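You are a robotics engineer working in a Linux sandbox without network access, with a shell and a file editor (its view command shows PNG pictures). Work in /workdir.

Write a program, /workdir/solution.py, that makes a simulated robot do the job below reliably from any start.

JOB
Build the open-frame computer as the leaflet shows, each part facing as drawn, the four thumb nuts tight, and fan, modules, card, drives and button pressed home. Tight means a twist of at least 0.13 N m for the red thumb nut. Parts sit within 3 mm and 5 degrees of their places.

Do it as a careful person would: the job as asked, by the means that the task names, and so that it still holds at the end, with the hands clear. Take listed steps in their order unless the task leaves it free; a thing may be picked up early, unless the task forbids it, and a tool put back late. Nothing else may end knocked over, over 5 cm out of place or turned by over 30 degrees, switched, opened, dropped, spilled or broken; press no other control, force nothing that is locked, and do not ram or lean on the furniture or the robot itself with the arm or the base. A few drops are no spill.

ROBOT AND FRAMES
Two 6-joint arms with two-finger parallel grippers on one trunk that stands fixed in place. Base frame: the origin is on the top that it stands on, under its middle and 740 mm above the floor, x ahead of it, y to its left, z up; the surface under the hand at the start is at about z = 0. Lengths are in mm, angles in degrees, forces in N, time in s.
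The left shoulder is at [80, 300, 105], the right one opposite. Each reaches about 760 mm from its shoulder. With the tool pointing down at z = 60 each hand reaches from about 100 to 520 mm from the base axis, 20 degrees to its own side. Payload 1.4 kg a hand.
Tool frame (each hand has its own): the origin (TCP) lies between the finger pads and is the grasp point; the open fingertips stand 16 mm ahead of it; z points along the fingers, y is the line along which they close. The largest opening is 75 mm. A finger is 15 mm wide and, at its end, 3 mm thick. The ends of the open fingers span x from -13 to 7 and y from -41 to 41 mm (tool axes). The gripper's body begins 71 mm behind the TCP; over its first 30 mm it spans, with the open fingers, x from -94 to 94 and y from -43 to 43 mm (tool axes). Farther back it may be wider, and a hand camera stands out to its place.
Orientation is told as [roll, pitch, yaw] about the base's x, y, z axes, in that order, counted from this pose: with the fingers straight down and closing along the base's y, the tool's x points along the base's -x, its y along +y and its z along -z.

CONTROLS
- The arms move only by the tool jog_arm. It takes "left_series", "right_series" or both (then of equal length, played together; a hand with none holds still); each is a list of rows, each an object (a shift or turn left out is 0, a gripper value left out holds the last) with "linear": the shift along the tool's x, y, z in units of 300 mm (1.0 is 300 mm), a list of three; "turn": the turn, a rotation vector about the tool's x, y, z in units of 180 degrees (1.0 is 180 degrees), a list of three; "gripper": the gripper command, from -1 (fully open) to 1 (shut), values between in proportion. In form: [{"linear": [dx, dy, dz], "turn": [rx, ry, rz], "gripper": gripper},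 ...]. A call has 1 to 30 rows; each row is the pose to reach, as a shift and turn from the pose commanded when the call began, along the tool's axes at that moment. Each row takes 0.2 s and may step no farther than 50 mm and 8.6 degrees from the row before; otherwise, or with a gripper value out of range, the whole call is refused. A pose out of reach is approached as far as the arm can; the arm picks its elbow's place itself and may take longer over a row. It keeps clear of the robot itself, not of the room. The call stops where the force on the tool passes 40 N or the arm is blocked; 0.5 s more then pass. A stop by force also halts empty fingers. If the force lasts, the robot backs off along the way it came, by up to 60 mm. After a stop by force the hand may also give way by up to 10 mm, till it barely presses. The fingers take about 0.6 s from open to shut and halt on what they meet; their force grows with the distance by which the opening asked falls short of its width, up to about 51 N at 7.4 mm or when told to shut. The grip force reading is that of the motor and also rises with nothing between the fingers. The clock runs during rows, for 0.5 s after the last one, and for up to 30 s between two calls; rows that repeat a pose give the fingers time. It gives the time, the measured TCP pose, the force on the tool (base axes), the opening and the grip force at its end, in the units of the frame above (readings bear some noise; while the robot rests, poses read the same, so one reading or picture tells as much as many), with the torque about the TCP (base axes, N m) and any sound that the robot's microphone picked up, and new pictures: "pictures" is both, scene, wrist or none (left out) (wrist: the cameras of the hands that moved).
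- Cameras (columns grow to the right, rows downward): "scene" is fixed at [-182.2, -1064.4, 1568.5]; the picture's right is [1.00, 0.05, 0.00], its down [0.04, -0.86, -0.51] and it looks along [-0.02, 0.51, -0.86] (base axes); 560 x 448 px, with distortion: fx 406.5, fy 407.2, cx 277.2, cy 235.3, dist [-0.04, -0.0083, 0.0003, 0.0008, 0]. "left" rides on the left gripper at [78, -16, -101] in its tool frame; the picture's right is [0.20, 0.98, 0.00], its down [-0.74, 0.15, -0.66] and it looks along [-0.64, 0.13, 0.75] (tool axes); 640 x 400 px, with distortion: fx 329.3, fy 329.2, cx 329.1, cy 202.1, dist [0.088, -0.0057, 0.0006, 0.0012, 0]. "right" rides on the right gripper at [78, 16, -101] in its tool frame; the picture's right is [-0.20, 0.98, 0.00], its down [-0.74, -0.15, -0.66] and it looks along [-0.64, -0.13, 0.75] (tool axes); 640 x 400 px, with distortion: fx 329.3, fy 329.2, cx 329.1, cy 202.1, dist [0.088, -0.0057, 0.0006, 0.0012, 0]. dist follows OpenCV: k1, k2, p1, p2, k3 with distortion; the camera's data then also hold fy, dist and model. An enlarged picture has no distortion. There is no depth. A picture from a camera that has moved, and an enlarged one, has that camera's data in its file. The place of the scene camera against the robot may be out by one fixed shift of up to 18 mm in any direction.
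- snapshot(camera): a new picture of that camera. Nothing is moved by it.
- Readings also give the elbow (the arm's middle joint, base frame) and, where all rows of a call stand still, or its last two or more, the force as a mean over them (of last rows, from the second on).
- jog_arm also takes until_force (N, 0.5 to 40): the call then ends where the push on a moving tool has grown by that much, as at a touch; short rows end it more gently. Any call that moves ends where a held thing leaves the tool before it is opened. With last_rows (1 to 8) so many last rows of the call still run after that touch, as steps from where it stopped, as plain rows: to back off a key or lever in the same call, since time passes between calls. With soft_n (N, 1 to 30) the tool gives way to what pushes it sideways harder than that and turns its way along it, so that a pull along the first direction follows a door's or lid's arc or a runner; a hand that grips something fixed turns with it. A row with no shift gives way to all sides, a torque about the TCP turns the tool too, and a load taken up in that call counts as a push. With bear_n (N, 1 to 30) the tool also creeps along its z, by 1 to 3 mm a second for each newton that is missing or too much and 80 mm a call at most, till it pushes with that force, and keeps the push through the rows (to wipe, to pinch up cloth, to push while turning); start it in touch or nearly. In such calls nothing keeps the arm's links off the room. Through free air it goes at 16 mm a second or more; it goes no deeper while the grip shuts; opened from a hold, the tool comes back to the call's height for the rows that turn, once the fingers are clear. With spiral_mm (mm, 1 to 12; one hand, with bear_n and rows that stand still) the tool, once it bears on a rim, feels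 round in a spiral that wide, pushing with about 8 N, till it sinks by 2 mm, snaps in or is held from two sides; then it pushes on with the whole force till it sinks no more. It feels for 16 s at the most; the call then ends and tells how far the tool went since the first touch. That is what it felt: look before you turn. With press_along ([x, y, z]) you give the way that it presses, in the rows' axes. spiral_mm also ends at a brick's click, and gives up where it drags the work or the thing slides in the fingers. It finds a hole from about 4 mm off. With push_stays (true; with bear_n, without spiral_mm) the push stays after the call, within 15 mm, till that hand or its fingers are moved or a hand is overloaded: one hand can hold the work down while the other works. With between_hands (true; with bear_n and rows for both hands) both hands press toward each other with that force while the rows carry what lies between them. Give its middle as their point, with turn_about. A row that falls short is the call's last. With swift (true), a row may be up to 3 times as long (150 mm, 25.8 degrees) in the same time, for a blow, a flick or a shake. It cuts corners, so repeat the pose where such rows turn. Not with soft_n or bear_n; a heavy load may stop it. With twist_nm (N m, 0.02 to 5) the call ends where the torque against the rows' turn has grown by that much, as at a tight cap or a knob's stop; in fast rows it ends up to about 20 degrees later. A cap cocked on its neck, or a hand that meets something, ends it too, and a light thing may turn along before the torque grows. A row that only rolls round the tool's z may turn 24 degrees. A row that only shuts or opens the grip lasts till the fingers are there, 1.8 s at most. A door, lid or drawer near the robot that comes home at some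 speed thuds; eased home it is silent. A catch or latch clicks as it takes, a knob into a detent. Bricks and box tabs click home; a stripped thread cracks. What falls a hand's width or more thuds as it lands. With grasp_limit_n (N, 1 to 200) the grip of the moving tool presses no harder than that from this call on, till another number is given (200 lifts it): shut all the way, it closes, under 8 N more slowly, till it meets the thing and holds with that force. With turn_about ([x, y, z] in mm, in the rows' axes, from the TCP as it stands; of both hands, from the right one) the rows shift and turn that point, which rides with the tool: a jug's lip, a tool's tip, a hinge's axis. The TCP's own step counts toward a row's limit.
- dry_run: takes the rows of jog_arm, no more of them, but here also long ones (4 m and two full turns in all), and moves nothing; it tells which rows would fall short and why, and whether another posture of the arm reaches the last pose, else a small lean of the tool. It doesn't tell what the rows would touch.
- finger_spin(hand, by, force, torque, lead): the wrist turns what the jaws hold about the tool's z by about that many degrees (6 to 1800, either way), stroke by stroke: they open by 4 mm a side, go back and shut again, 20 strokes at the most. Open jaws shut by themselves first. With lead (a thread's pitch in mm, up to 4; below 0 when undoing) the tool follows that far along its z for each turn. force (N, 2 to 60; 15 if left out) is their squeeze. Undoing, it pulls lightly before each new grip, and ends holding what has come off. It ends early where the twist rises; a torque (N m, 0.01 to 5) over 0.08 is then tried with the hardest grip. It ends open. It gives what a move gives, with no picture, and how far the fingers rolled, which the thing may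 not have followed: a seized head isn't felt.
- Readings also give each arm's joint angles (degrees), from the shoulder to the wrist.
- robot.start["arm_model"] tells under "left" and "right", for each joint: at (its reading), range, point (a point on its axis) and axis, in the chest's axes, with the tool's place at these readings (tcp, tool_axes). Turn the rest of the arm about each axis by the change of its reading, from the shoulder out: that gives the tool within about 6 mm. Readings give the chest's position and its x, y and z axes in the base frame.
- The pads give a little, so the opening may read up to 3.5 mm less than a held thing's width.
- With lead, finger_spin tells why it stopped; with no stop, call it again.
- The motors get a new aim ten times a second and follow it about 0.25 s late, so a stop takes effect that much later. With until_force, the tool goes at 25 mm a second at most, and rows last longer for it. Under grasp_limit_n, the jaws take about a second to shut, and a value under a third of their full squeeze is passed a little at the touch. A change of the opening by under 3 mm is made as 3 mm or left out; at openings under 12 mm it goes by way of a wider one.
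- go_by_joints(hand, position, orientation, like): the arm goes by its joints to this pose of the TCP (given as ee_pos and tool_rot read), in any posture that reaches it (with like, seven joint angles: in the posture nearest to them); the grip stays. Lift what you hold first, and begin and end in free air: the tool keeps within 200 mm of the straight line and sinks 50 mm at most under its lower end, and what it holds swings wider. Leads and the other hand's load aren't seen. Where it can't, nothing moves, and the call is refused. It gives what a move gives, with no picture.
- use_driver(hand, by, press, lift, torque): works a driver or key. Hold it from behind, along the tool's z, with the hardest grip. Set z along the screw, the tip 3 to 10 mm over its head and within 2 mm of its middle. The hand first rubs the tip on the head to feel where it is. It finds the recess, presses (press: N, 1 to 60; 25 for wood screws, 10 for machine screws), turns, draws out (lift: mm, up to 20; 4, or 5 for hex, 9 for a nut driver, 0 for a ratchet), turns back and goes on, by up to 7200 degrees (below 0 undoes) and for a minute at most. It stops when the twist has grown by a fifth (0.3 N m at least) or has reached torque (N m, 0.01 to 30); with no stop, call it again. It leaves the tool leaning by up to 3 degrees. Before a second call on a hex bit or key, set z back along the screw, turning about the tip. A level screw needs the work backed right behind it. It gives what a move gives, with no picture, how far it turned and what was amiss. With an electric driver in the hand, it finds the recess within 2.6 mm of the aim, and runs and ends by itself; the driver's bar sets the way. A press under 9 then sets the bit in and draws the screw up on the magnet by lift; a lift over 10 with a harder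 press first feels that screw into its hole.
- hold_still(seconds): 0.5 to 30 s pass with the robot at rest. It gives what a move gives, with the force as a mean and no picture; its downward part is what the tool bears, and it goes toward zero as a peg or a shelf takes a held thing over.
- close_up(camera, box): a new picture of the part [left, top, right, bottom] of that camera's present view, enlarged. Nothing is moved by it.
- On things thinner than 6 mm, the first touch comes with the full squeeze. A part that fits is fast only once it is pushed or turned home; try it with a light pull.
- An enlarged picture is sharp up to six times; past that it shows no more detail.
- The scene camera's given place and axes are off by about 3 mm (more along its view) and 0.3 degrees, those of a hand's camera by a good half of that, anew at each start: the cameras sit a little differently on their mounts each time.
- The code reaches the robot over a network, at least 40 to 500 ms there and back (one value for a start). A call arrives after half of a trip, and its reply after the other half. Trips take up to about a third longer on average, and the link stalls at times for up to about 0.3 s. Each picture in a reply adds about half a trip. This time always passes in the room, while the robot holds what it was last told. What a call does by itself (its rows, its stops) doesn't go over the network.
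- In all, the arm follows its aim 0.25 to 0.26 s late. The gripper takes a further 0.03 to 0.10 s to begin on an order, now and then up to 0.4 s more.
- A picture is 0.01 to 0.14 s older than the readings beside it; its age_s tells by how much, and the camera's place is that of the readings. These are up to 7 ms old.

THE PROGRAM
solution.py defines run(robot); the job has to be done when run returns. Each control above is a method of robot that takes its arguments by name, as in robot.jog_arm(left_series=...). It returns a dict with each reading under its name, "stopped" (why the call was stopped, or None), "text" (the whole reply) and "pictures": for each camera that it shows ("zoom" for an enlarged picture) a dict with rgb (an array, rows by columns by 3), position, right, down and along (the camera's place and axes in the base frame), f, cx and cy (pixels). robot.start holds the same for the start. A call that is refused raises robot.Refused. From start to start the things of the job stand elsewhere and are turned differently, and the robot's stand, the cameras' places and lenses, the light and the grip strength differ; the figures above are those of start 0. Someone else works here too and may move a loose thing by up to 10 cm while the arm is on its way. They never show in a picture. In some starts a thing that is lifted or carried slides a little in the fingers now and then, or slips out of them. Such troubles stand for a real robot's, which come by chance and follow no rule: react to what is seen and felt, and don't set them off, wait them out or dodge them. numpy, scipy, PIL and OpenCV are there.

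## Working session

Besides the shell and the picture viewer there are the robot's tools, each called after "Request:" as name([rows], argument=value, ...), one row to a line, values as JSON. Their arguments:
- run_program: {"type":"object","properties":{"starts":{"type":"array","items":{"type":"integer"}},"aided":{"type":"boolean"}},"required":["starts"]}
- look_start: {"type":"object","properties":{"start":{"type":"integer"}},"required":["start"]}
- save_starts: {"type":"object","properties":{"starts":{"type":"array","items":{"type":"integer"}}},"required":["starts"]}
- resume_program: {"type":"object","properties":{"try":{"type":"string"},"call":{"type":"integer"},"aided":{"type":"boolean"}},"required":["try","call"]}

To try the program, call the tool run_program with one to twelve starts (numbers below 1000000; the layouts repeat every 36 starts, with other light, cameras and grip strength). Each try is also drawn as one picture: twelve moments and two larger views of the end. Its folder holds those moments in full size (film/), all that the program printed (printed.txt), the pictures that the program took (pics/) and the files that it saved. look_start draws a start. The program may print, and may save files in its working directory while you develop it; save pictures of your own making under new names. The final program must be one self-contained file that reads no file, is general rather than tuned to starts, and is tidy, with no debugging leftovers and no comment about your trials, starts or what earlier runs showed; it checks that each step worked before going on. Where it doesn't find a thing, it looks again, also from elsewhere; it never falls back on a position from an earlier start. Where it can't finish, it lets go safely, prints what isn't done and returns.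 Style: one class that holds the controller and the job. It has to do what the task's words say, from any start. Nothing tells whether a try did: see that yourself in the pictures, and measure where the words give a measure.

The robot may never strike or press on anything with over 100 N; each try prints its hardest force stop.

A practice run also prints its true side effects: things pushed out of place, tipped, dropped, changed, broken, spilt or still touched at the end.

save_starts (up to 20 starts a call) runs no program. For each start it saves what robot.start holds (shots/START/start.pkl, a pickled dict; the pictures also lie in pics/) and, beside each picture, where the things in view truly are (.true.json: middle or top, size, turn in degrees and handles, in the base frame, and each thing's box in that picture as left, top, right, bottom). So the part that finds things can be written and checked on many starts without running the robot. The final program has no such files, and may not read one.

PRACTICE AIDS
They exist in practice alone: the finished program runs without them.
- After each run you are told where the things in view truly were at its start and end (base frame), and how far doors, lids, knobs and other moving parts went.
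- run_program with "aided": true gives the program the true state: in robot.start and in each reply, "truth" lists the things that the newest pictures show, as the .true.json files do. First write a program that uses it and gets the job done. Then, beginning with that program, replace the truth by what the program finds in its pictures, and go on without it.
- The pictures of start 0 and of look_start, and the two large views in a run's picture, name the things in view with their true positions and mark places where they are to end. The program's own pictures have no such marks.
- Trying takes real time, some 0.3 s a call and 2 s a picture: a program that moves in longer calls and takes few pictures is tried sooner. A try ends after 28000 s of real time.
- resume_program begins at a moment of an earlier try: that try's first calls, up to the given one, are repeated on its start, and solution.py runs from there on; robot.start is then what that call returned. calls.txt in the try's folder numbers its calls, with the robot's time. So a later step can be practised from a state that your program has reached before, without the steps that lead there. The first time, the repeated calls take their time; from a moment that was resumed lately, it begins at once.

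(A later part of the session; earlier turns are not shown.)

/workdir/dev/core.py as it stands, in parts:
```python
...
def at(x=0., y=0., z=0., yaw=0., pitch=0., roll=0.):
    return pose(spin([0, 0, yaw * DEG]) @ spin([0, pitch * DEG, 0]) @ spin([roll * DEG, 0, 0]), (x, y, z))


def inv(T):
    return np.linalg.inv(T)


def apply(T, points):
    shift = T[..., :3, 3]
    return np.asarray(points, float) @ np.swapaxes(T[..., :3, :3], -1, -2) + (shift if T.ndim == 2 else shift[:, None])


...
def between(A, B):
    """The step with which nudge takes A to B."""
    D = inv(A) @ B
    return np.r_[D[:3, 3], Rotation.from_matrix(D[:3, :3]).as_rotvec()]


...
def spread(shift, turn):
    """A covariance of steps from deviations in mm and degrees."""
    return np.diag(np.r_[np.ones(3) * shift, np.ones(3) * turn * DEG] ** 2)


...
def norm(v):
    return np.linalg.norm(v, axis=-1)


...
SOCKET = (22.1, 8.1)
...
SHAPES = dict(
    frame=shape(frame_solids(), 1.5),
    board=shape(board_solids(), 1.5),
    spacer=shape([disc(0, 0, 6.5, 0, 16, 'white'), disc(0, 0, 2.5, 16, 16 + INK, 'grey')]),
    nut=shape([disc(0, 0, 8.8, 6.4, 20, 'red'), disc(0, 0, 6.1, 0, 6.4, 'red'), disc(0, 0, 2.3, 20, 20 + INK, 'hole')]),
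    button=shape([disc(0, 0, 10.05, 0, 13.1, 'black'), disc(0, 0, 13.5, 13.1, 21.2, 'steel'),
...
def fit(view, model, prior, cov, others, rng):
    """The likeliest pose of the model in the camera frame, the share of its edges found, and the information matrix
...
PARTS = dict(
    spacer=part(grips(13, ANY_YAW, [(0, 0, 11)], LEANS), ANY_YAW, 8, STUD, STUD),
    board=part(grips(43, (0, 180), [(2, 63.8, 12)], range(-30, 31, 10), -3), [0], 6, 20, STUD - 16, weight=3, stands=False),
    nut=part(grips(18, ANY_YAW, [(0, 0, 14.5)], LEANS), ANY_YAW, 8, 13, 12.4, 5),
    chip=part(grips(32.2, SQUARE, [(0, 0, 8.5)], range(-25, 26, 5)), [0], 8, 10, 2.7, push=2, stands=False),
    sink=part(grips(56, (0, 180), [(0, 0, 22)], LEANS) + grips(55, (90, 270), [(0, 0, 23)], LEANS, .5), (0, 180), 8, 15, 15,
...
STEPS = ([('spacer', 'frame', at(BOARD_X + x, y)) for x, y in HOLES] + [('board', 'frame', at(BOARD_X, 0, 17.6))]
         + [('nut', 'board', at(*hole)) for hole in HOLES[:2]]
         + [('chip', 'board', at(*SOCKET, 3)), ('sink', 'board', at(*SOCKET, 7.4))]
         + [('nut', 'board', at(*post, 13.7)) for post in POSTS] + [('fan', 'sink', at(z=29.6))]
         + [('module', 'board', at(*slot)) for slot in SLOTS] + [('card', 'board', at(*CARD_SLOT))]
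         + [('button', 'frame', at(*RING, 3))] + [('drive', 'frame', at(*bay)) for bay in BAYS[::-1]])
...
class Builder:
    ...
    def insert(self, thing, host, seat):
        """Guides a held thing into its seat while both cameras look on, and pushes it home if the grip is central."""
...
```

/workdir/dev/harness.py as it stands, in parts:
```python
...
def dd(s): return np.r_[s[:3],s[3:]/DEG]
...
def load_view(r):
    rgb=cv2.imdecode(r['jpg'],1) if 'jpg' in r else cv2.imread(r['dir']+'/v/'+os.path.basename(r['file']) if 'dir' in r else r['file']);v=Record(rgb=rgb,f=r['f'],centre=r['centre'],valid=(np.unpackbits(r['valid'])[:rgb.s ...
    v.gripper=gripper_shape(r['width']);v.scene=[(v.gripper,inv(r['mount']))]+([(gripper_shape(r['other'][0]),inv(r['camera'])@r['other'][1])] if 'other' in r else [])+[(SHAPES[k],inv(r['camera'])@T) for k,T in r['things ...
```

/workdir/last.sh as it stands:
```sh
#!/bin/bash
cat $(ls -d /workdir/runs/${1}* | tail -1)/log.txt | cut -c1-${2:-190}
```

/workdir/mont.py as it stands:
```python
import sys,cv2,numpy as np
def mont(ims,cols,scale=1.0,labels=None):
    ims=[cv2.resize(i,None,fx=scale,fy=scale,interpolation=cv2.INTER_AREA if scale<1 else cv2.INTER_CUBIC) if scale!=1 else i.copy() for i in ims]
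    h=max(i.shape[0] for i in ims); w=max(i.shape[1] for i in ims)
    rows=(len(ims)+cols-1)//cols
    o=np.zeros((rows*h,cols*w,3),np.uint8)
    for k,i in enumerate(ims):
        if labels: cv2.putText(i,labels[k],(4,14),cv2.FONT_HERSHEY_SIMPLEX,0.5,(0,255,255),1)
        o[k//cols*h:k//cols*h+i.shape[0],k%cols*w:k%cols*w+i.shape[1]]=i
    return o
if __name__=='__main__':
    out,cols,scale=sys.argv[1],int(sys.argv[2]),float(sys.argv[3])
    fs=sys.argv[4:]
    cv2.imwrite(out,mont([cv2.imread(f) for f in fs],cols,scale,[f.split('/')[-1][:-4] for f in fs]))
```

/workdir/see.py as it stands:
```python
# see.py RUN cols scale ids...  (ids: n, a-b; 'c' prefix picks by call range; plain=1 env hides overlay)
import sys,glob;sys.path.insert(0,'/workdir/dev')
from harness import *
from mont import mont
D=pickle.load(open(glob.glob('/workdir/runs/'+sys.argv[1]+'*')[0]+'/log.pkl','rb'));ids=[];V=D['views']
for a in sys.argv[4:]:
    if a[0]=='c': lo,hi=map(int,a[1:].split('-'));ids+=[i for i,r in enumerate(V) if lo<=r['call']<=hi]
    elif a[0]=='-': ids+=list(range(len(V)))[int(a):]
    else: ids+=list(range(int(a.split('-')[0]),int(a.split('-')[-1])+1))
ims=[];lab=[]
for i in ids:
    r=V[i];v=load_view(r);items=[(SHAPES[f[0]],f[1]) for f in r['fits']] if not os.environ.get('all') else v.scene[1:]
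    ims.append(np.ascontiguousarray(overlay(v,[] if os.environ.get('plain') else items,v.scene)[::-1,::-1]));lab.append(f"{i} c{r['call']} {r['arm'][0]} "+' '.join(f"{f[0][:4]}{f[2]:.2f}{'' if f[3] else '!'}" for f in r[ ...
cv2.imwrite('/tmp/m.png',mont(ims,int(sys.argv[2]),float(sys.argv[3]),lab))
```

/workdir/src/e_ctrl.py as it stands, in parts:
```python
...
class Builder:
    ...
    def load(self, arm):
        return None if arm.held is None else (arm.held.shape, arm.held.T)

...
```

View /tmp/m.png

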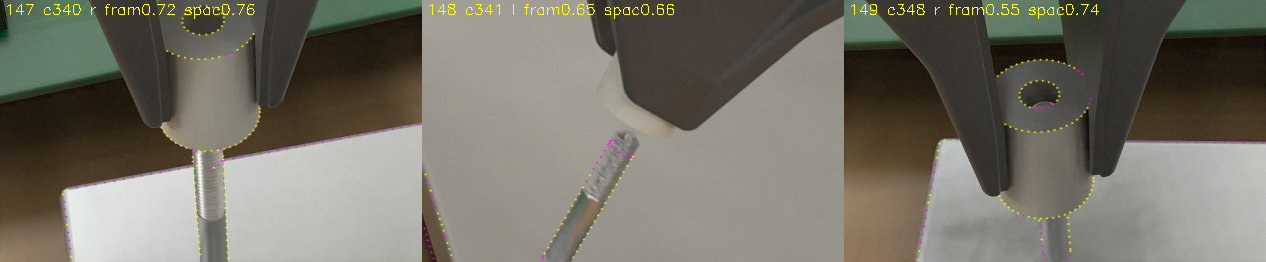

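```bash
cd /workdir && ./last.sh 038_start59 170 | awk '/CHECKPOINT fan/{p=1} p' | head -50; grep -h "down module\|released module\|dipped module" runs/03[3-7]*/log.txt | cut -c1-120 | head -40
```

```text
[1365 2442s 2375r] CHECKPOINT fan
[1365 2442s 2375r] WAY module [415. 117. -77.] 2.9 [('left', 70, [-18, 0, 26, 0, -20, 0])] 
[1415 2529s 2440r]   settled module [ 2.2   2.19 14.23 -0.55 -0.22  0.01] F [0.6, -1.2, 0.8] w 6.0 v437
[1418 2532s 2446r]   dipped module [ 1.93  1.15  8.34 -0.95  0.5  -0.08] F [-1.8, 5.3, 2.2] w 6.0 v439
[1419 2536s 2449r]   pressed module [ 0.64  0.06  5.38 -1.64  0.75  0.23] F [-3.0, 3.8, 4.3] w 6.0 v439
[1422 2538s 2454r]   felt module [ 3.26  0.47  6.01 -0.19 -2.74 -1.56] F [-2.9, 5.2, 1.2] w 6.0 v441
[1424 2544s 2457r]   pressed module [ 5.74 -0.72  8.05  0.13 -1.59 -0.29] F [-2.5, 4.8, 4.8] w 6.0 v441
[1427 2545s 2464r]   down module [ 3.99  0.5   7.87  0.26 -1.42 -0.62] F [-3.0, 6.1, -0.2] w 6.0 v443
[1441 2565s 2496r]   settled module [ 0.47  0.4  14.16 -0.55  0.55  0.25] F [-0.7, -1.2, -0.9] w 6.0 v453
[1444 2570s 2503r]   dipped module [-0.4  -0.45  6.9  -1.24  1.39  0.27] F [-3.5, 5.9, 2.3] w 6.0 v455
[1445 2574s 2505r]   pressed module [-1.27 -0.91  6.08 -1.55  1.64  0.27] F [-0.5, 2.7, 7.8] w 6.0 v455
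[1448 2576s 2511r]   felt module [-0.34 -0.4   6.08 -1.34  1.5   0.23] F [0.2, -0.7, 6.1] w 6.0 v457
[1450 2582s 2516r]   pressed module [-0.35 -0.41  6.14  0.37 -0.37  0.04] F [2.0, -2.4, 4.5] w 6.0 v457
[1453 2583s 2521r]   down module [-0.46 -0.34  6.06  0.5  -0.28  0.05] F [4.5, -4.6, 2.4] w 6.0 v459
[1460 2592s 2540r]   settled module [ 0.72  0.5  12.32  0.22  0.12 -0.03] F [0.9, -2.5, 0.6] w 6.0 v465
[1463 2597s 2546r]   dipped module [-0.28 -0.63  6.74 -0.31  0.83 -0.02] F [-3.4, 5.4, 2.3] w 6.0 v467
[1464 2601s 2549r]   pressed module [-1.42 -0.3   6.12 -0.46  0.99  0.14] F [-4.3, 6.7, 5.2] w 6.0 v467
[1467 2603s 2554r]   felt module [-0.39 -0.53  5.9  -0.38  0.97  0.02] F [-1.8, 3.5, 4.1] w 6.0 v469
[1469 2608s 2558r]   pressed module [-1.1  -0.09  6.18  0.22 -0.38  0.16] F [1.9, -5.0, 5.6] w 6.0 v469
[1472 2609s 2563r]   down module [-0.68 -0.33  5.96  0.3  -0.29  0.09] F [3.0, -4.6, -0.1] w 6.0 v471
[1495 2641s 2605r]   settled module [ 0.43  0.52 12.41  0.2  -0.14 -0.04] F [1.3, -2.1, -0.3] w 6.0 v483
[1498 2645s 2610r]   dipped module [-0.49 -0.27  6.56 -0.35  0.51 -0.03] F [-3.8, 5.7, 2.7] w 6.0 v485
[1499 2649s 2613r]   pressed module [-0.67 -1.77  5.97 -0.59  0.69 -0.15] F [-2.4, 3.7, 7.0] w 6.0 v485
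[1502 2650s 2616r]   felt module [-0.32 -0.6   5.86 -0.43  0.65 -0.04] F [-0.7, 1.3, 4.5] w 6.0 v487
[1504 2656s 2619r]   pressed module [-0.03 -1.44  6.    0.19 -0.42 -0.14] F [3.0, -3.1, 5.9] w 6.0 v487
[1507 2657s 2624r]   down module [-0.52 -0.37  5.94  0.2  -0.33 -0.01] F [0.2, -1.3, -2.2] w 6.0 v489
[1514 2667s 2644r]   settled module [ 0.96  0.6  12.46  0.02 -0.03 -0.04] F [0.7, -1.1, -0.3] w 6.0 v495
[1517 2672s 2649r]   dipped module [-0.36 -0.63  6.88 -0.52  0.76  0.01] F [-3.8, 5.4, 1.9] w 6.0 v497
[1518 2676s 2651r]   pressed module [-1.17 -0.63  5.76 -0.7   0.95  0.06] F [-5.3, 7.8, 5.8] w 6.0 v497
[1521 2677s 2655r]   felt module [-0.49 -0.53  5.92 -0.61  0.92  0.04] F [-1.5, 2.2, 4.2] w 6.0 v499
[1523 2683s 2659r]   pressed module [-0.25 -0.94  6.04  0.18 -0.41 -0.07] F [2.5, -4.4, 5.4] w 6.0 v499
[1526 2684s 2663r]   down module [-0.41 -0.44  5.87  0.18 -0.35  0.03] F [0.8, -0.4, -2.0] w 6.0 v501
module: it does not go in
[1529 2692s 2667r] WAY module [ 277. -123.  -94.] 5.2 [('left', 70, [-18, 0, 26, 0, -20, 0])] 
[1558 2742s 2720r]   settled module [ 1.14  0.68 12.16 -0.46  0.35  0.12] F [-1.9, 2.4, -1.6] w 6.0 v513
[1561 2744s 2725r]   dipped module [ 1.21  0.57  9.72 -0.16  1.05  0.62] F [-3.6, 6.6, 2.1] w 6.0 v515
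[1562 2749s 2727r]   pressed module [-0.08  0.72  7.06 -0.49  1.27  0.66] F [-0.9, 1.3, 8.1] w 6.0 v515
[1565 2750s 2732r]   felt module [ 0.97 -1.04  6.92 -1.32 -0.94 -0.04] F [-3.2, 3.0, 1.9] w 6.0 v517
[1566 2755s 2734r]   pressed module [ 1.19 -1.68  6.77 -1.26 -1.03 -0.15] F [-3.5, 2.6, 5.3] w 6.0 v517
[1569 2756s 2739r]   felt module [ 0.93 -0.91  6.78 -0.88 -0.63  0.4 ] F [-1.5, 2.8, 2.9] w 6.0 v519
[1581 2773s 2763r]   settled module [ 0.27  0.8  12.44 -0.31 -0.09 -0.09] F [-2.0, 3.5, -2.1] w 6.0 v527
[1584 2777s 2769r]   dipped module [ 0.11  0.37  8.47 -0.56  0.37 -0.04] F [-1.4, 4.2, 3.9] w 6.0 v529
[1585 2782s 2771r]   pressed module [ 0.49 -2.2   5.84 -1.32  0.44 -0.36] F [-2.0, 3.3, 5.0] w 6.0 v529
[1588 2783s 2775r]   felt module [ 0.2  -0.75  5.49 -1.15  0.55 -0.07] F [-2.9, 5.8, 2.7] w 6.0 v531
[1589 2787s 2778r]   pressed module [ 0.05 -1.35  6.15 -1.2   0.52 -0.2 ] F [-2.8, 4.5, 6.9] w 6.0 v531
[1592 2789s 2782r]   down module [ 0.01 -0.61  5.62 -1.17  0.46 -0.03] F [-2.1, 2.6, 3.0] w 6.0 v533
[1596 2794s 2787r]   released module [ 1.98 -1.82  5.97 -1.86 -0.71 -1.14] F [-2.6, 3.2, -1.7] w 14.0 v535
Traceback (most recent call last):
  File "/workdir/dev/harness.py", line 109, in job
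    if s.install(*st) is not None: break
[1061 1838s 40r]   dipped module [-1.42 -0.14 -1.29 -0.93  1.64 -0.33] F [-2.0, 1.8, 4.3] w 5.9 v11
[1086 1866s 70r]   dipped module [-1.1  -0.72 -0.78 -0.55  1.52  0.21] F [-1.8, 2.6, 3.3] w 5.9 v21
[1107 1889s 97r]   dipped module [ 0.36  0.43  0.55 -0.57  0.78  0.11] F [-2.3, 3.2, 5.8] w 5.9 v31
[1128 1911s 123r]   dipped module [-1.63 -0.11 -1.89 -0.79  1.77 -0.04] F [-2.4, 2.2, 2.7] w 5.9 v41
[1131 1914s 127r]   down module [-1.17  0.13  4.66  0.26 -0.06 -0.05] F [3.1, -3.4, 3.7] w 5.9 v43
[1139 1922s 137r]   released module [ 4.59 -1.47  5.58  1.04 -0.24 -0.59] F [0.8, -1.3, 0.8] w 13.9 v47
[1185 2005s 190r]   dipped module [-1.81  0.42 -1.56 -0.59  1.36 -0.19] F [-1.2, 2.3, 3.4] w 5.8 v62
[1203 2024s 215r]   dipped module [-1.57  0.92 -1.58 -0.9   2.22 -0.24] F [-1.4, 1.6, 5.1] w 5.8 v72
[1209 2030s 225r]   dipped module [-1.76  0.46 -1.94 -0.57  1.73 -0.03] F [-1.6, 2.8, 5.7] w 5.8 v76
[1227 2051s 248r]   dipped module [-1.55  0.72 -1.52 -1.38  1.14 -0.43] F [-0.7, 0.7, 3.9] w 5.8 v84
[1230 2053s 252r]   down module [-0.61  0.17  5.18  0.3  -0.12 -0.26] F [1.7, -4.4, 4.7] w 5.8 v86
[1238 2062s 262r]   released module [-1.06  0.47  4.99  0.54  0.18 -0.11] F [-1.4, 1.3, -1.0] w 13.7 v90
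[1078 1850s 57r]   dipped module [-0.94 -0.16  4.91 -2.25  0.9  -1.  ] F [-1.8, 2.7, 4.3] w 5.8 v18
[1082 1855s 64r]   down module [-0.88 -0.14  3.93 -2.43  1.52 -0.69] F [-1.8, 2.0, 2.8] w 5.8 v20
[1086 1860s 68r]   released module [ 2.71 -2.07  5.14 -2.49  1.24 -1.36] F [-0.7, 0.6, -1.2] w 13.7 v22
[1140 1942s 129r]   dipped module [-1.25  0.23  5.68 -0.41  1.65 -0.21] F [-1.7, 2.0, 4.9] w 5.9 v44
[1144 1946s 135r]   down module [-0.75 -0.02  4.43 -0.73  2.21 -0.31] F [-1.2, 2.0, 2.3] w 5.9 v46
[1148 1951s 139r]   released module [-1.16 -0.47  4.53 -1.27  2.39 -0.08] F [-0.4, 1.1, -1.1] w 13.9 v48
[1539 2484s 1916r]   dipped module [0.72 0.71 7.03 0.15 0.13 0.31] F [-1.7, 3.7, 1.3] w 5.8 v463
[1547 2496s 1933r]   down module [ 1.22  1.28  5.61 -0.7  -0.58  0.38] F [-3.0, 4.0, 1.7] w 5.8 v467
[1551 2502s 1940r]   released module [ 2.64  2.43  3.26 -2.22 -4.27 -0.59] F [-0.4, -0.6, 0.2] w 13.8 v469
[1172 2157s 1584r]   dipped module [-0.79  0.15  5.82 -0.79 -0.31 -0.05] F [-2.3, 2.1, 4.4] w 5.8 v326
[1177 2164s 1593r]   down module [-1.49 -0.02 -0.11  0.59  0.44  0.17] F [0.8, -0.1, -2.0] w 5.8 v328
[1181 2169s 1598r]   released module [-1.34  0.04 -0.13  0.64  0.15  0.08] F [0.9, -1.9, -0.1] w 13.8 v330
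[1227 2252s 1670r]   dipped module [ 1.19  0.36  5.73  0.   -1.12  0.  ] F [-2.4, 2.0, 4.0] w 6.0 v349
[1231 2257s 1678r]   down module [ 0.93 -0.1   0.41 -1.28 -1.42  0.29] F [-0.1, -0.1, 4.5] w 6.0 v351
[1235 2263s 1683r]   released module [-0.5  -0.12 -0.03 -1.33 -0.41  0.13] F [-1.1, -0.8, 0.1] w 14.0 v353
```

```bash
cd /workdir && python see.py 038_start59 2 1 458 459 534 535
```

```text
(no output)
```

View /tmp/m.png

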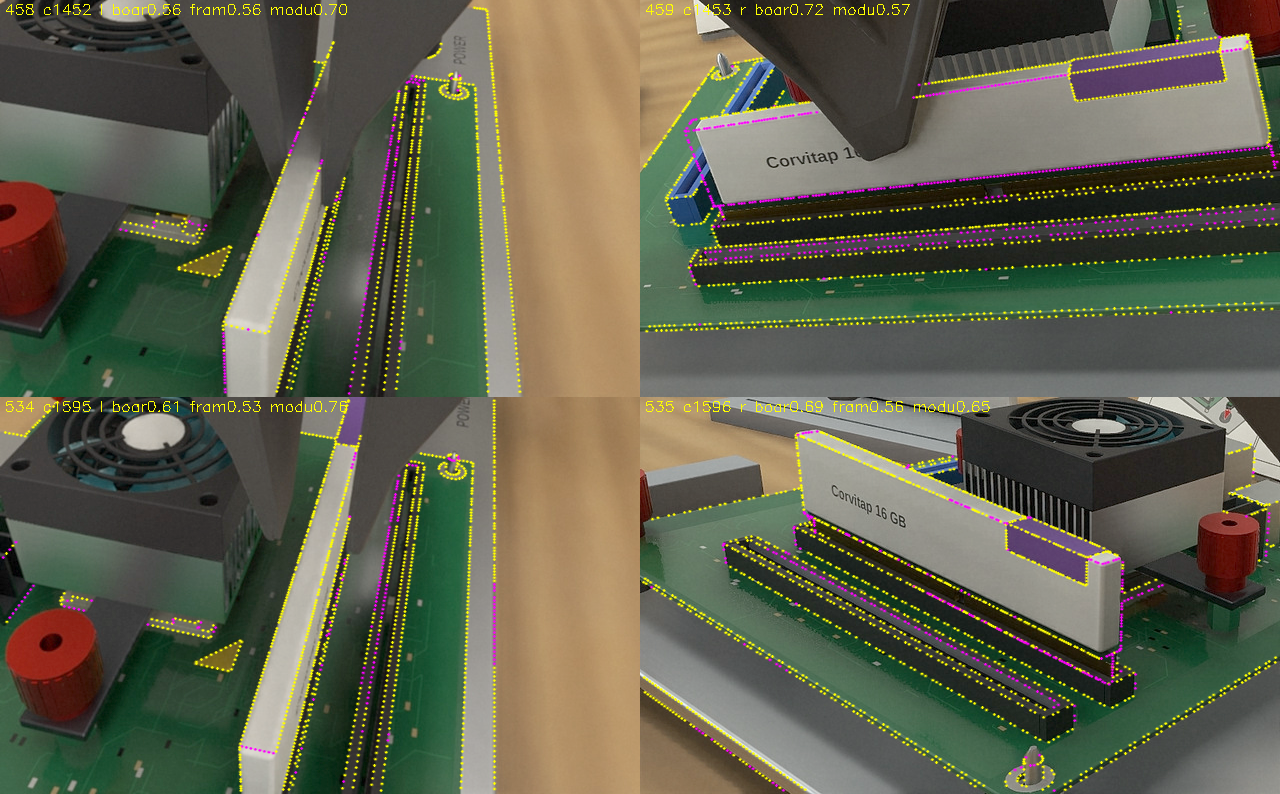

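```bash
cd /workdir && cat cal.py; ls runs | tr '\n' ' '; df -h /workdir | tail -1
```

```text
# cal.py kind : refines the numbers marked P(...) against logged views
import sys,glob,copy;sys.path.insert(0,'/workdir/dev')
from harness import *
from mont import mont
class Par:
    def __init__(s): s.d=np.zeros(60);s.i=0;s.v=[]
    def __call__(s,v):
        if len(s.v)<=s.i: s.v.append(v)
        s.i+=1;return v+s.d[s.i-1]
P=Par()
def B(x0,x1,y0,y1,z0,z1,*r): return prism(oblong(x0,x1,y0,y1),z0,z1,*r)
def card():
    h,top,bot,end=P(8.5),P(70.1),P(12),P(65.2);g=P(6.1);bx=P(9)
    s=[rounded(P(1.2),B(-h,h,-75,end,bot,top,'black')),B(-g,g,P(-68.9),P(-21),top,top+INK,'green',2),B(P(-9),bx,end,P(66.5),P(12),76,'steel',.5),B(-.8,.8,P(-42),P(42),0,bot,'yellow',.3)]
    face=at(h,yaw=90,roll=90);z,r1,r2=P(38.2),P(25.4),P(22.6)
    for y in(P(-40.5),P(22.4)): s+=[disc(y,z,r1,0,INK,'green',1,face),disc(y,z,r2,0,2*INK,'black',1,face)]
    return s
def module():
    h,z,b=P(3.4),P(7.7),P(.7);g=P(3.55);e=P(66.5)
    return [rounded(b,B(-66.5,66.5,-h,h,z,34,'white')),rounded(b,B(P(31.5),P(61.5),-g,g,P(27),P(34.2),'purple',2)),B(-e,e,-.65,.65,P(0),z,'yellow',.3)]
def drive():
    h,z,b=P(3.5),P(6),P(.5);g=P(3.7);w=P(28.5)
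    return [rounded(b,B(-h,h,-35,35,z,100,'blue')),rounded(b,B(-g,g,P(20.2),P(35.2),P(94),P(100.2),'orange',2)),B(-h,h,-35,P(23),P(0),z,'black',.5),B(-w,w,P(31),P(92),0,INK,'white',1,at(h,yaw=90,roll=90))]
def fan():
    t=15;c=P(23.6);r=P(2.2)
    return [box(0,0,56,56,P(0),t,'black'),disc(0,0,P(26.3),t,t+INK,'teal',.5),disc(0,0,P(8),t,P(t+.2),'white',2)]+[disc(c*a,c*b,r,t,t+INK,'hole',2) for a,b in CORNERS]
def button():
    a,b=P(13.2),P(21.4)
    return [disc(0,0,P(10),0,a,'black'),disc(0,0,13.5,a,b,'steel'),disc(0,0,P(9.55),b,P(23.4),'green')]
kind=sys.argv[1];make=globals()[kind];pre=at(y=2.9) if kind=='card' else EYE
def build(d):
    P.d=d;P.i=0;m=shape(make());return m
views=[]
for f in sorted(glob.glob('/workdir/runs/0[1-9]*/log.pkl')):
    n=int(f.split('/')[-2][:3])
    if n<11: continue
    try: D=pickle.load(open(f,'rb'))
    except Exception: continue
    for r in D['views']:
        for x in r['fits']:
            if x[0]==kind and x[3] and x[2]>.4 and r['f']/norm(x[1][:3,3])>1.2: views.append((r,x[1]@(pre if n<=32 else EYE),x[2]))
eyes=np.array([apply(inv(M),(0,0,0)) for _,M,_ in views]);eyes=np.c_[eyes/norm(eyes)[:,None],[.3*np.log(r['f']/norm(M[:3,3])) for r,M,_ in views]];pick=[int(np.argmax([v[2] for v in views]))]
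while len(pick)<min(36,len(views)): pick.append(int(cdist(eyes,eyes[pick]).min(1).argmax()))
print(len(views),'views');items=[]
for k in pick:
    r,M,_=views[k];v=load_view(r);items.append([v,M,[x for x in v.scene if not (x[0] is SHAPES[kind] and norm(x[1][:3,3]-M[:3,3])<15)]])
d=np.zeros(60);rng=np.random.default_rng(0);build(d);n=len(P.v)
for it in range(5):
    m=build(d);dE=[]
    for j in range(n):
        for h in(.002,-.002):
            e=build(d+h*np.eye(60)[j]).edges
            if e.shape==m.edges.shape: break
        dE.append((e-m.edges)[:,:7]/h)
    dE=np.array(dE);mi=copy.copy(m);mi.edges=m.edges.copy();mi.edges[:,9]=np.arange(len(m.edges));A=np.eye(n)/1.**2;b=-d[:n]/1.**2;sc=[]
    for item in items:
        v,M,o=item;f=fit(v,m,M,spread(1.,1.),o,rng)
        if f is None or f.score<.35: continue
        item[1]=M=f.M;sc.append(f.score);e=visible_edges(v,mi,M,o,500);fine=float(np.clip(v.f/900,.7,1.5));off,q=edge_candidates(v,e,5*fine,fine,4);idx=e.run.astype(int)
        s=(2 if it<2 else 1)*fine;be=q*np.exp(-.5*(off/s)**2);t=be.sum(1);res=(be*off).sum(1)/(t+1e-9);w=t/(t+.15)/s**2
        K=(dE[:,idx,:3]*e.J[:,:3]).sum(2).T
        cyl=m.edges[idx,6]!=0
        if cyl.any():
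            X=apply(M,m.edges[idx,:3]);side=np.sign(((e.u-project(v,X))*e.n).sum(1))*np.sign(m.edges[idx,6]);K+=(dE[:,idx,6]*cyl*side*v.f/e.depth).T
        run=m.edges[idx,9];R=run==np.unique(run)[:,None];fl=R@((.06*v.f/e.depth)**2+(.25*fine)**2)/R.sum(1);sh=R*w
        F=np.c_[e.J,K];W=F.T*w-(sh@F).T/(sh.sum(1)+1/fl)@sh;H=W@F;g=W@res;H[:6,:6]+=inv(spread(3,3));S=H[6:,:6]@inv(H[:6,:6])
        A+=H[6:,6:]-S@H[:6,6:];b+=g[6:]-S@g[:6]
    d[:n]+=np.linalg.solve(A,b);print(it,len(sc),np.mean(sc).round(3))
sd=np.sqrt(np.diag(inv(A)));print('  '.join(f'{v:g}->{v+x:.2f}({s:.2f})' for v,x,s in zip(P.v,d,sd)))
m=build(d);cv2.imwrite('/tmp/m.png',mont([np.ascontiguousarray(overlay(v,[(m,M)],o)[::-1,::-1]) for v,M,o in items[:12]],4,.6,['']*12))
002_start1 004_start0 005_start25 006_start4 007_start0 007_start26 007_start36 008_start21 009_start21 010_start21 011_start16 011_start2 011_start21 011_start5 012_start21 013_start21 014_start21 015_start21 016_start21 017_start21 018_start21 019_start21 020_start21 021_start21 022_start21 023_start21 024_start21 025_start21 026_start21 027_start21 028_start21 029_start21 030_start21 031_start21 032_start21 033_start21 034_start21 035_start21 036_start36 036_start37 036_start38 036_start39 036_start40 036_start41 036_start42 036_start43 036_start44 036_start45 036_start46 036_start47 037_start45 038_start48 038_start49 038_start50 038_start51 038_start52 038_start53 038_start54 038_start55 038_start56 038_start57 038_start58 038_start59 039_start49 rep /dev/vda        252G  8.7G   73G  11% /
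```

```bash
cd /workdir && cat > scale.py <<'E'
# scale.py KIND runs... : depth bias of a placed part against its host
import sys,glob;sys.path.insert(0,'/workdir/dev')
from harness import *
kind=sys.argv[1];rng=np.random.default_rng(0);rows=[]
seats=[(h,s) for k,h,s in STEPS if k==kind]
for pre in sys.argv[2:]:
  for d in sorted(glob.glob('/workdir/runs/'+pre+'*')):
    try: D=pickle.load(open(d+'/log.pkl','rb'))
    except Exception: continue
    for i,r in enumerate(D['views']):
        if not any(f[0]==kind and f[3] for f in r['fits']): continue
        c=max((c for c in D['calls'] if c['n']<=r['call']),key=lambda c:c['n'],default=None)
        hk='board' if seats[0][0]=='sink' else seats[0][0]
        hf=[f for f in r['fits'] if f[0]==hk and f[3]]
        if not hf or c is None: continue
        for f in r['fits']:
            if f[0]!=kind or not f[3] or r['f']/f[1][2,3]<1.5: continue
            for n,(h,s) in enumerate(seats):
                S=at(*SOCKET,7.4)@s if h=='sink' else s
                rel=inv(hf[0][1]@S)@f[1]
                if norm(rel[:2,3])<4 and rel[2,3]<PARTS[kind].rest+3:
                    v=load_view(r);o=lambda k,M:[x for x in v.scene if not (x[0] is SHAPES[k] and norm(x[1][:3,3]-M[:3,3])<15)]
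                    a=fit(v,SHAPES[kind],f[1],spread(1.5,1.),o(kind,f[1]),rng);b=fit(v,SHAPES[hk],hf[0][1],spread(1.,.3),o(hk,hf[0][1]),rng)
                    if a is None or b is None or a.count<60 or b.count<100: continue
                    rel=inv(b.M@S)@a.M;eye=apply(inv(b.M@S),(0,0,0))
                    st=min((between(t,rel) for t in PARTS[kind].turns),key=lambda s:abs(s[5]))
                    print(d[-11:],i,n,'H' if any(x['held']==kind for x in c['arms']) else ' ',rel[:3,3],dd(st)[3:5],'eye',eye.round(),f'{a.score:.2f} {b.score:.2f} f{r["f"]:.0f}')
E
python scale.py module 035 036_start42 038_start59 | awk 'NR%2==0' | head -60
```

```text
036_start42 325 0 H [0.04 0.35 6.71] [-0.86 -0.97] eye [ 76.  18. 144.] 0.77 0.66 f599
036_start42 327 0 H [-0.26  0.38  1.06] [ 0.53 -0.03] eye [ 78.  15. 137.] 0.79 0.68 f587
036_start42 329 0   [-0.32  0.4   1.29] [ 0.85 -0.52] eye [ 77.  15. 178.] 0.86 0.71 f632
036_start42 336 0 H [-1.94 -0.04 -1.02] [0.74 1.07] eye [ 76.  -4. 163.] 0.76 0.62 f370
036_start42 350 1 H [0.98 0.02 0.48] [-1.76 -2.44] eye [ 68.  20. 140.] 0.78 0.67 f581
036_start42 396 0   [-1.9  -0.69 -0.63] [-0.32 -0.14] eye [164.  84. 134.] 0.75 0.56 f370
038_start59 439 0 H [1.71 5.31 6.15] [ 0.84 -0.63] eye [ 104. -318.  195.] 0.65 0.71 f1322
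038_start59 441 0 H [2.36 3.72 4.38] [ 1.19 -2.86] eye [ 104. -318.  195.] 0.64 0.73 f1324
038_start59 454 0 H [ 0.59 -0.18  7.08] [-1.51  1.97] eye [-117.  -14.  118.] 0.71 0.51 f615
038_start59 456 0 H [ 0.58 -0.13  6.29] [-1.65  2.01] eye [-117.  -14.  118.] 0.73 0.52 f614
038_start59 458 0 H [ 0.74 -0.13  5.83] [0.13 0.42] eye [-120.  -17.  113.] 0.72 0.56 f615
038_start59 460 0 H [ 0.74 -0.44  6.66] [0.3  0.21] eye [-120.  -17.  114.] 0.74 0.57 f370
038_start59 463 0 H [-1.44  1.58  5.3 ] [ 3.1  -0.32] eye [ 104. -318.  195.] 0.60 0.72 f1117
038_start59 467 0 H [-1.32  2.23  5.6 ] [2.18 0.7 ] eye [ 104. -318.  195.] 0.62 0.73 f1322
038_start59 469 0 H [-1.25  2.05  4.92] [2.1  0.82] eye [ 104. -318.  195.] 0.60 0.73 f1322
038_start59 471 0 H [-1.35  1.94  5.02] [ 2.85 -0.3 ] eye [ 104. -318.  195.] 0.61 0.73 f1324
038_start59 474 0 H [ 0.78 -0.24  6.19] [0.17 0.1 ] eye [-120.  -17.  113.] 0.74 0.55 f523
038_start59 484 0 H [ 0.7  -0.12  6.56] [-0.47  1.17] eye [-119.  -15.  116.] 0.73 0.54 f616
038_start59 486 0 H [ 0.66 -0.14  5.97] [-0.59  1.27] eye [-118.  -15.  115.] 0.72 0.53 f615
038_start59 488 0 H [ 0.63 -0.15  5.7 ] [0.06 0.41] eye [-120.  -16.  113.] 0.72 0.57 f617
038_start59 490 0 H [ 0.72 -0.45  6.57] [0.21 0.1 ] eye [-120.  -16.  113.] 0.75 0.57 f370
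038_start59 493 0 H [-1.47  1.39  5.26] [ 2.87 -0.32] eye [ 104. -318.  195.] 0.59 0.70 f1118
038_start59 497 0 H [-1.3   2.2   5.59] [1.95 0.63] eye [ 104. -318.  195.] 0.61 0.73 f1323
038_start59 499 0 H [-1.31  2.19  4.78] [1.86 0.78] eye [ 104. -318.  195.] 0.60 0.73 f1323
038_start59 501 0 H [-1.31  1.66  5.06] [ 2.7  -0.35] eye [ 104. -318.  195.] 0.60 0.74 f1323
038_start59 517 0 H [ 3.13 -2.86  7.56] [-1.98 -1.22] eye [ 225. -149.  139.] 0.57 0.67 f1025
038_start59 519 0 H [ 2.92 -2.62  7.14] [-1.84 -1.19] eye [ 225. -149.  139.] 0.58 0.69 f1024
038_start59 522 0 H [ 0.99 -0.23  7.38] [-0.32  0.34] eye [-116.  -18.  119.] 0.76 0.59 f525
038_start59 530 0 H [ 0.73 -0.17  6.06] [-0.87  1.17] eye [-114.  -15.  120.] 0.74 0.59 f618
038_start59 532 0 H [ 0.74 -0.17  6.21] [-0.89  1.04] eye [-114.  -15.  120.] 0.73 0.58 f620
038_start59 534 0   [-1.51 -0.1   5.72] [-1.09  3.21] eye [-124.  -17.  156.] 0.74 0.61 f656
```

```bash
cd /workdir && python - <<'E'
import json,glob
seen={}
for f in glob.glob('shots/*/pics/*.true.json')[:12]:
    d=json.load(open(f))
    for t in (d if isinstance(d,list) else d.get('things',d)):
        seen.setdefault(t['name'],t.get('size'))
print(seen)
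E
python cal.py module
```

```text
{'open frame': [336.0, 196.0, 46.0], 'green motherboard': [203.0, 170.0, 32.0], 'heat sink': [128.0, 56.0, 35.0], 'red thumb nut': [18.0, 18.0, 20.0], 'heat sink fan': [56.0, 56.0, 15.0], 'ram module': [133.0, 7.0, 34.0], 'graphics card': [18.0, 144.0, 76.0], 'solid-state drive': [7.0, 70.0, 100.0], 'start button': [27.0, 27.0, 24.0], 'drive stand': [80.0, 90.0, 22.0], 'card stand': [60.0, 120.0, 15.0], 'module stand': [152.0, 70.0, 10.0], 'white spacer': [13.0, 13.0, 16.0], 'cpu chip': [38.0, 38.0, 4.0], 'chip stand': [48.0, 48.0, 14.0], 'computer leaflet': [420.0, 193.0, 265.0]}
524 views
0 36 0.647
1 36 0.658
2 36 0.707
3 36 0.726
4 36 0.727
3.4->3.22(0.03)  7.7->6.97(0.08)  0.7->0.01(0.02)  3.55->3.56(0.03)  66.5->68.13(0.12)  31.5->31.53(0.08)  61.5->61.68(0.06)  27->26.42(0.06)  34.2->34.31(0.05)  0->0.76(0.11)
```

View /tmp/m.png

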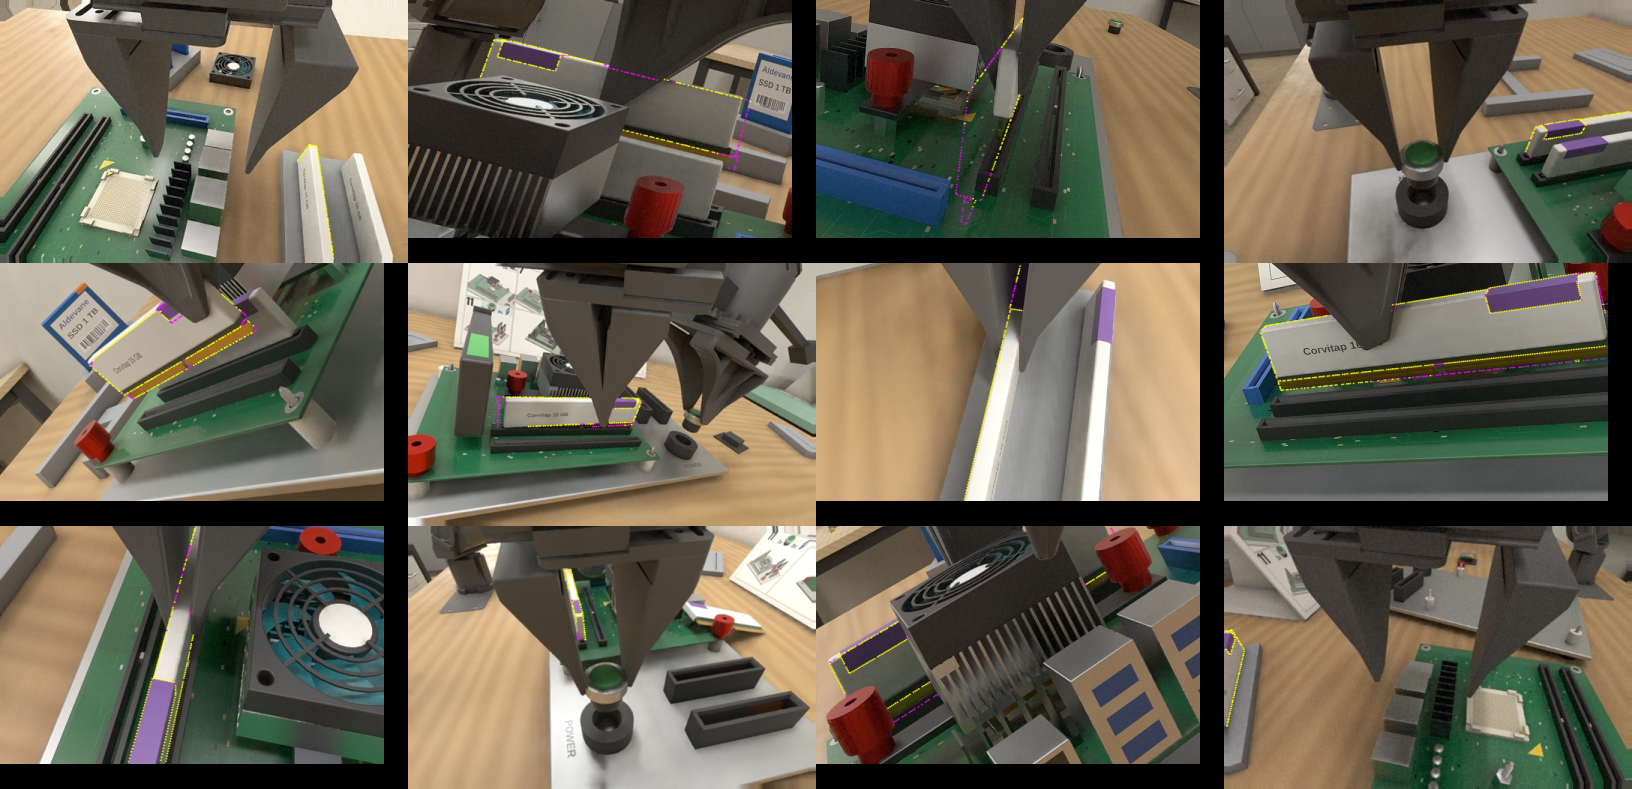

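```bash
cd /workdir && python - <<'E'
import cv2,numpy as np,glob
d='/workdir/runs/038_start59/v/'
def g(i,x0,y0,w,h,s):
    im=cv2.imread(glob.glob(d+f'{i}.*')[0])[::-1,::-1,::-1]
    return cv2.resize((255*(im[y0:y0+h,x0:x0+w]/255.)**.7).astype(np.uint8),None,fx=s,fy=s,interpolation=cv2.INTER_CUBIC)
cv2.imwrite('/tmp/m.png',np.vstack([np.hstack([g(459,30,100,140,140,3),g(459,500,20,140,140,3),g(458,180,260,140,140,3)]),np.hstack([g(535,380,120,140,140,3),g(535,400,190,140,140,3),g(535,120,25,140,140,3)])]))
E
```

```text
Traceback (most recent call last):
  File "<stdin>", line 6, in <module>
ValueError: all the input array dimensions except for the concatenation axis must match exactly, but along dimension 0, the array at index 0 has size 420 and the array at index 2 has size 411
```

View /tmp/m.png

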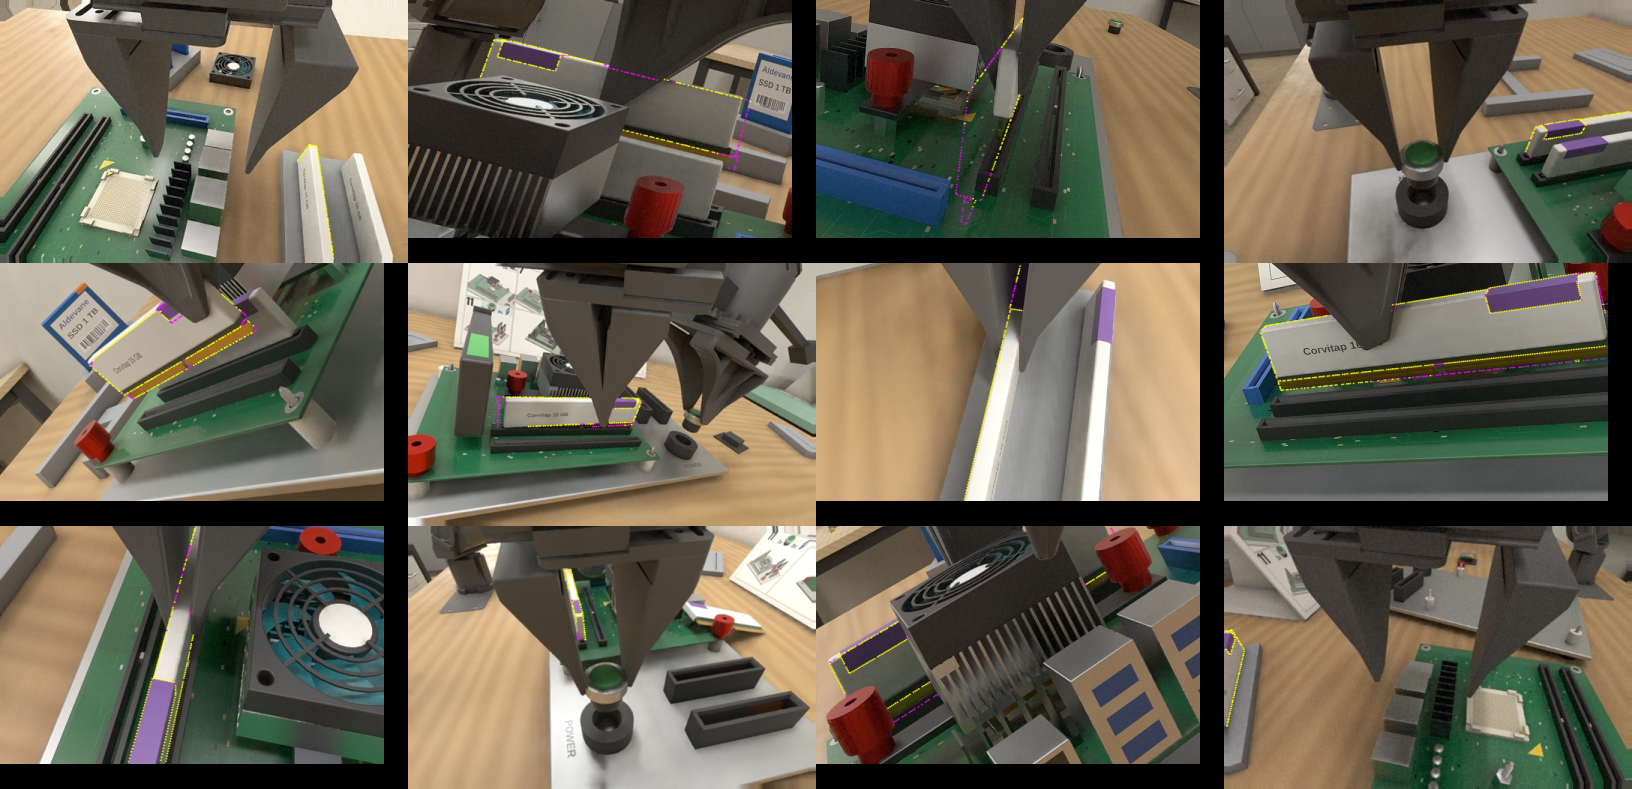

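```bash
cd /workdir && python - <<'E'
import cv2,numpy as np,glob
d='/workdir/runs/038_start59/v/'
def g(i,x0,y0,w=130,h=130,s=3):
    im=cv2.imread(glob.glob(d+f'{i}.*')[0])[::-1,::-1,::-1]
    return cv2.resize((255*(im[y0:y0+h,x0:x0+w]/255.)**.7).astype(np.uint8),(390,390),interpolation=cv2.INTER_CUBIC)
cv2.imwrite('/tmp/m.png',np.vstack([np.hstack([g(459,30,105),g(459,505,25),g(458,180,260)]),np.hstack([g(535,380,130),g(535,400,200),g(535,120,25)])]))
E
```

```text
(no output)
```

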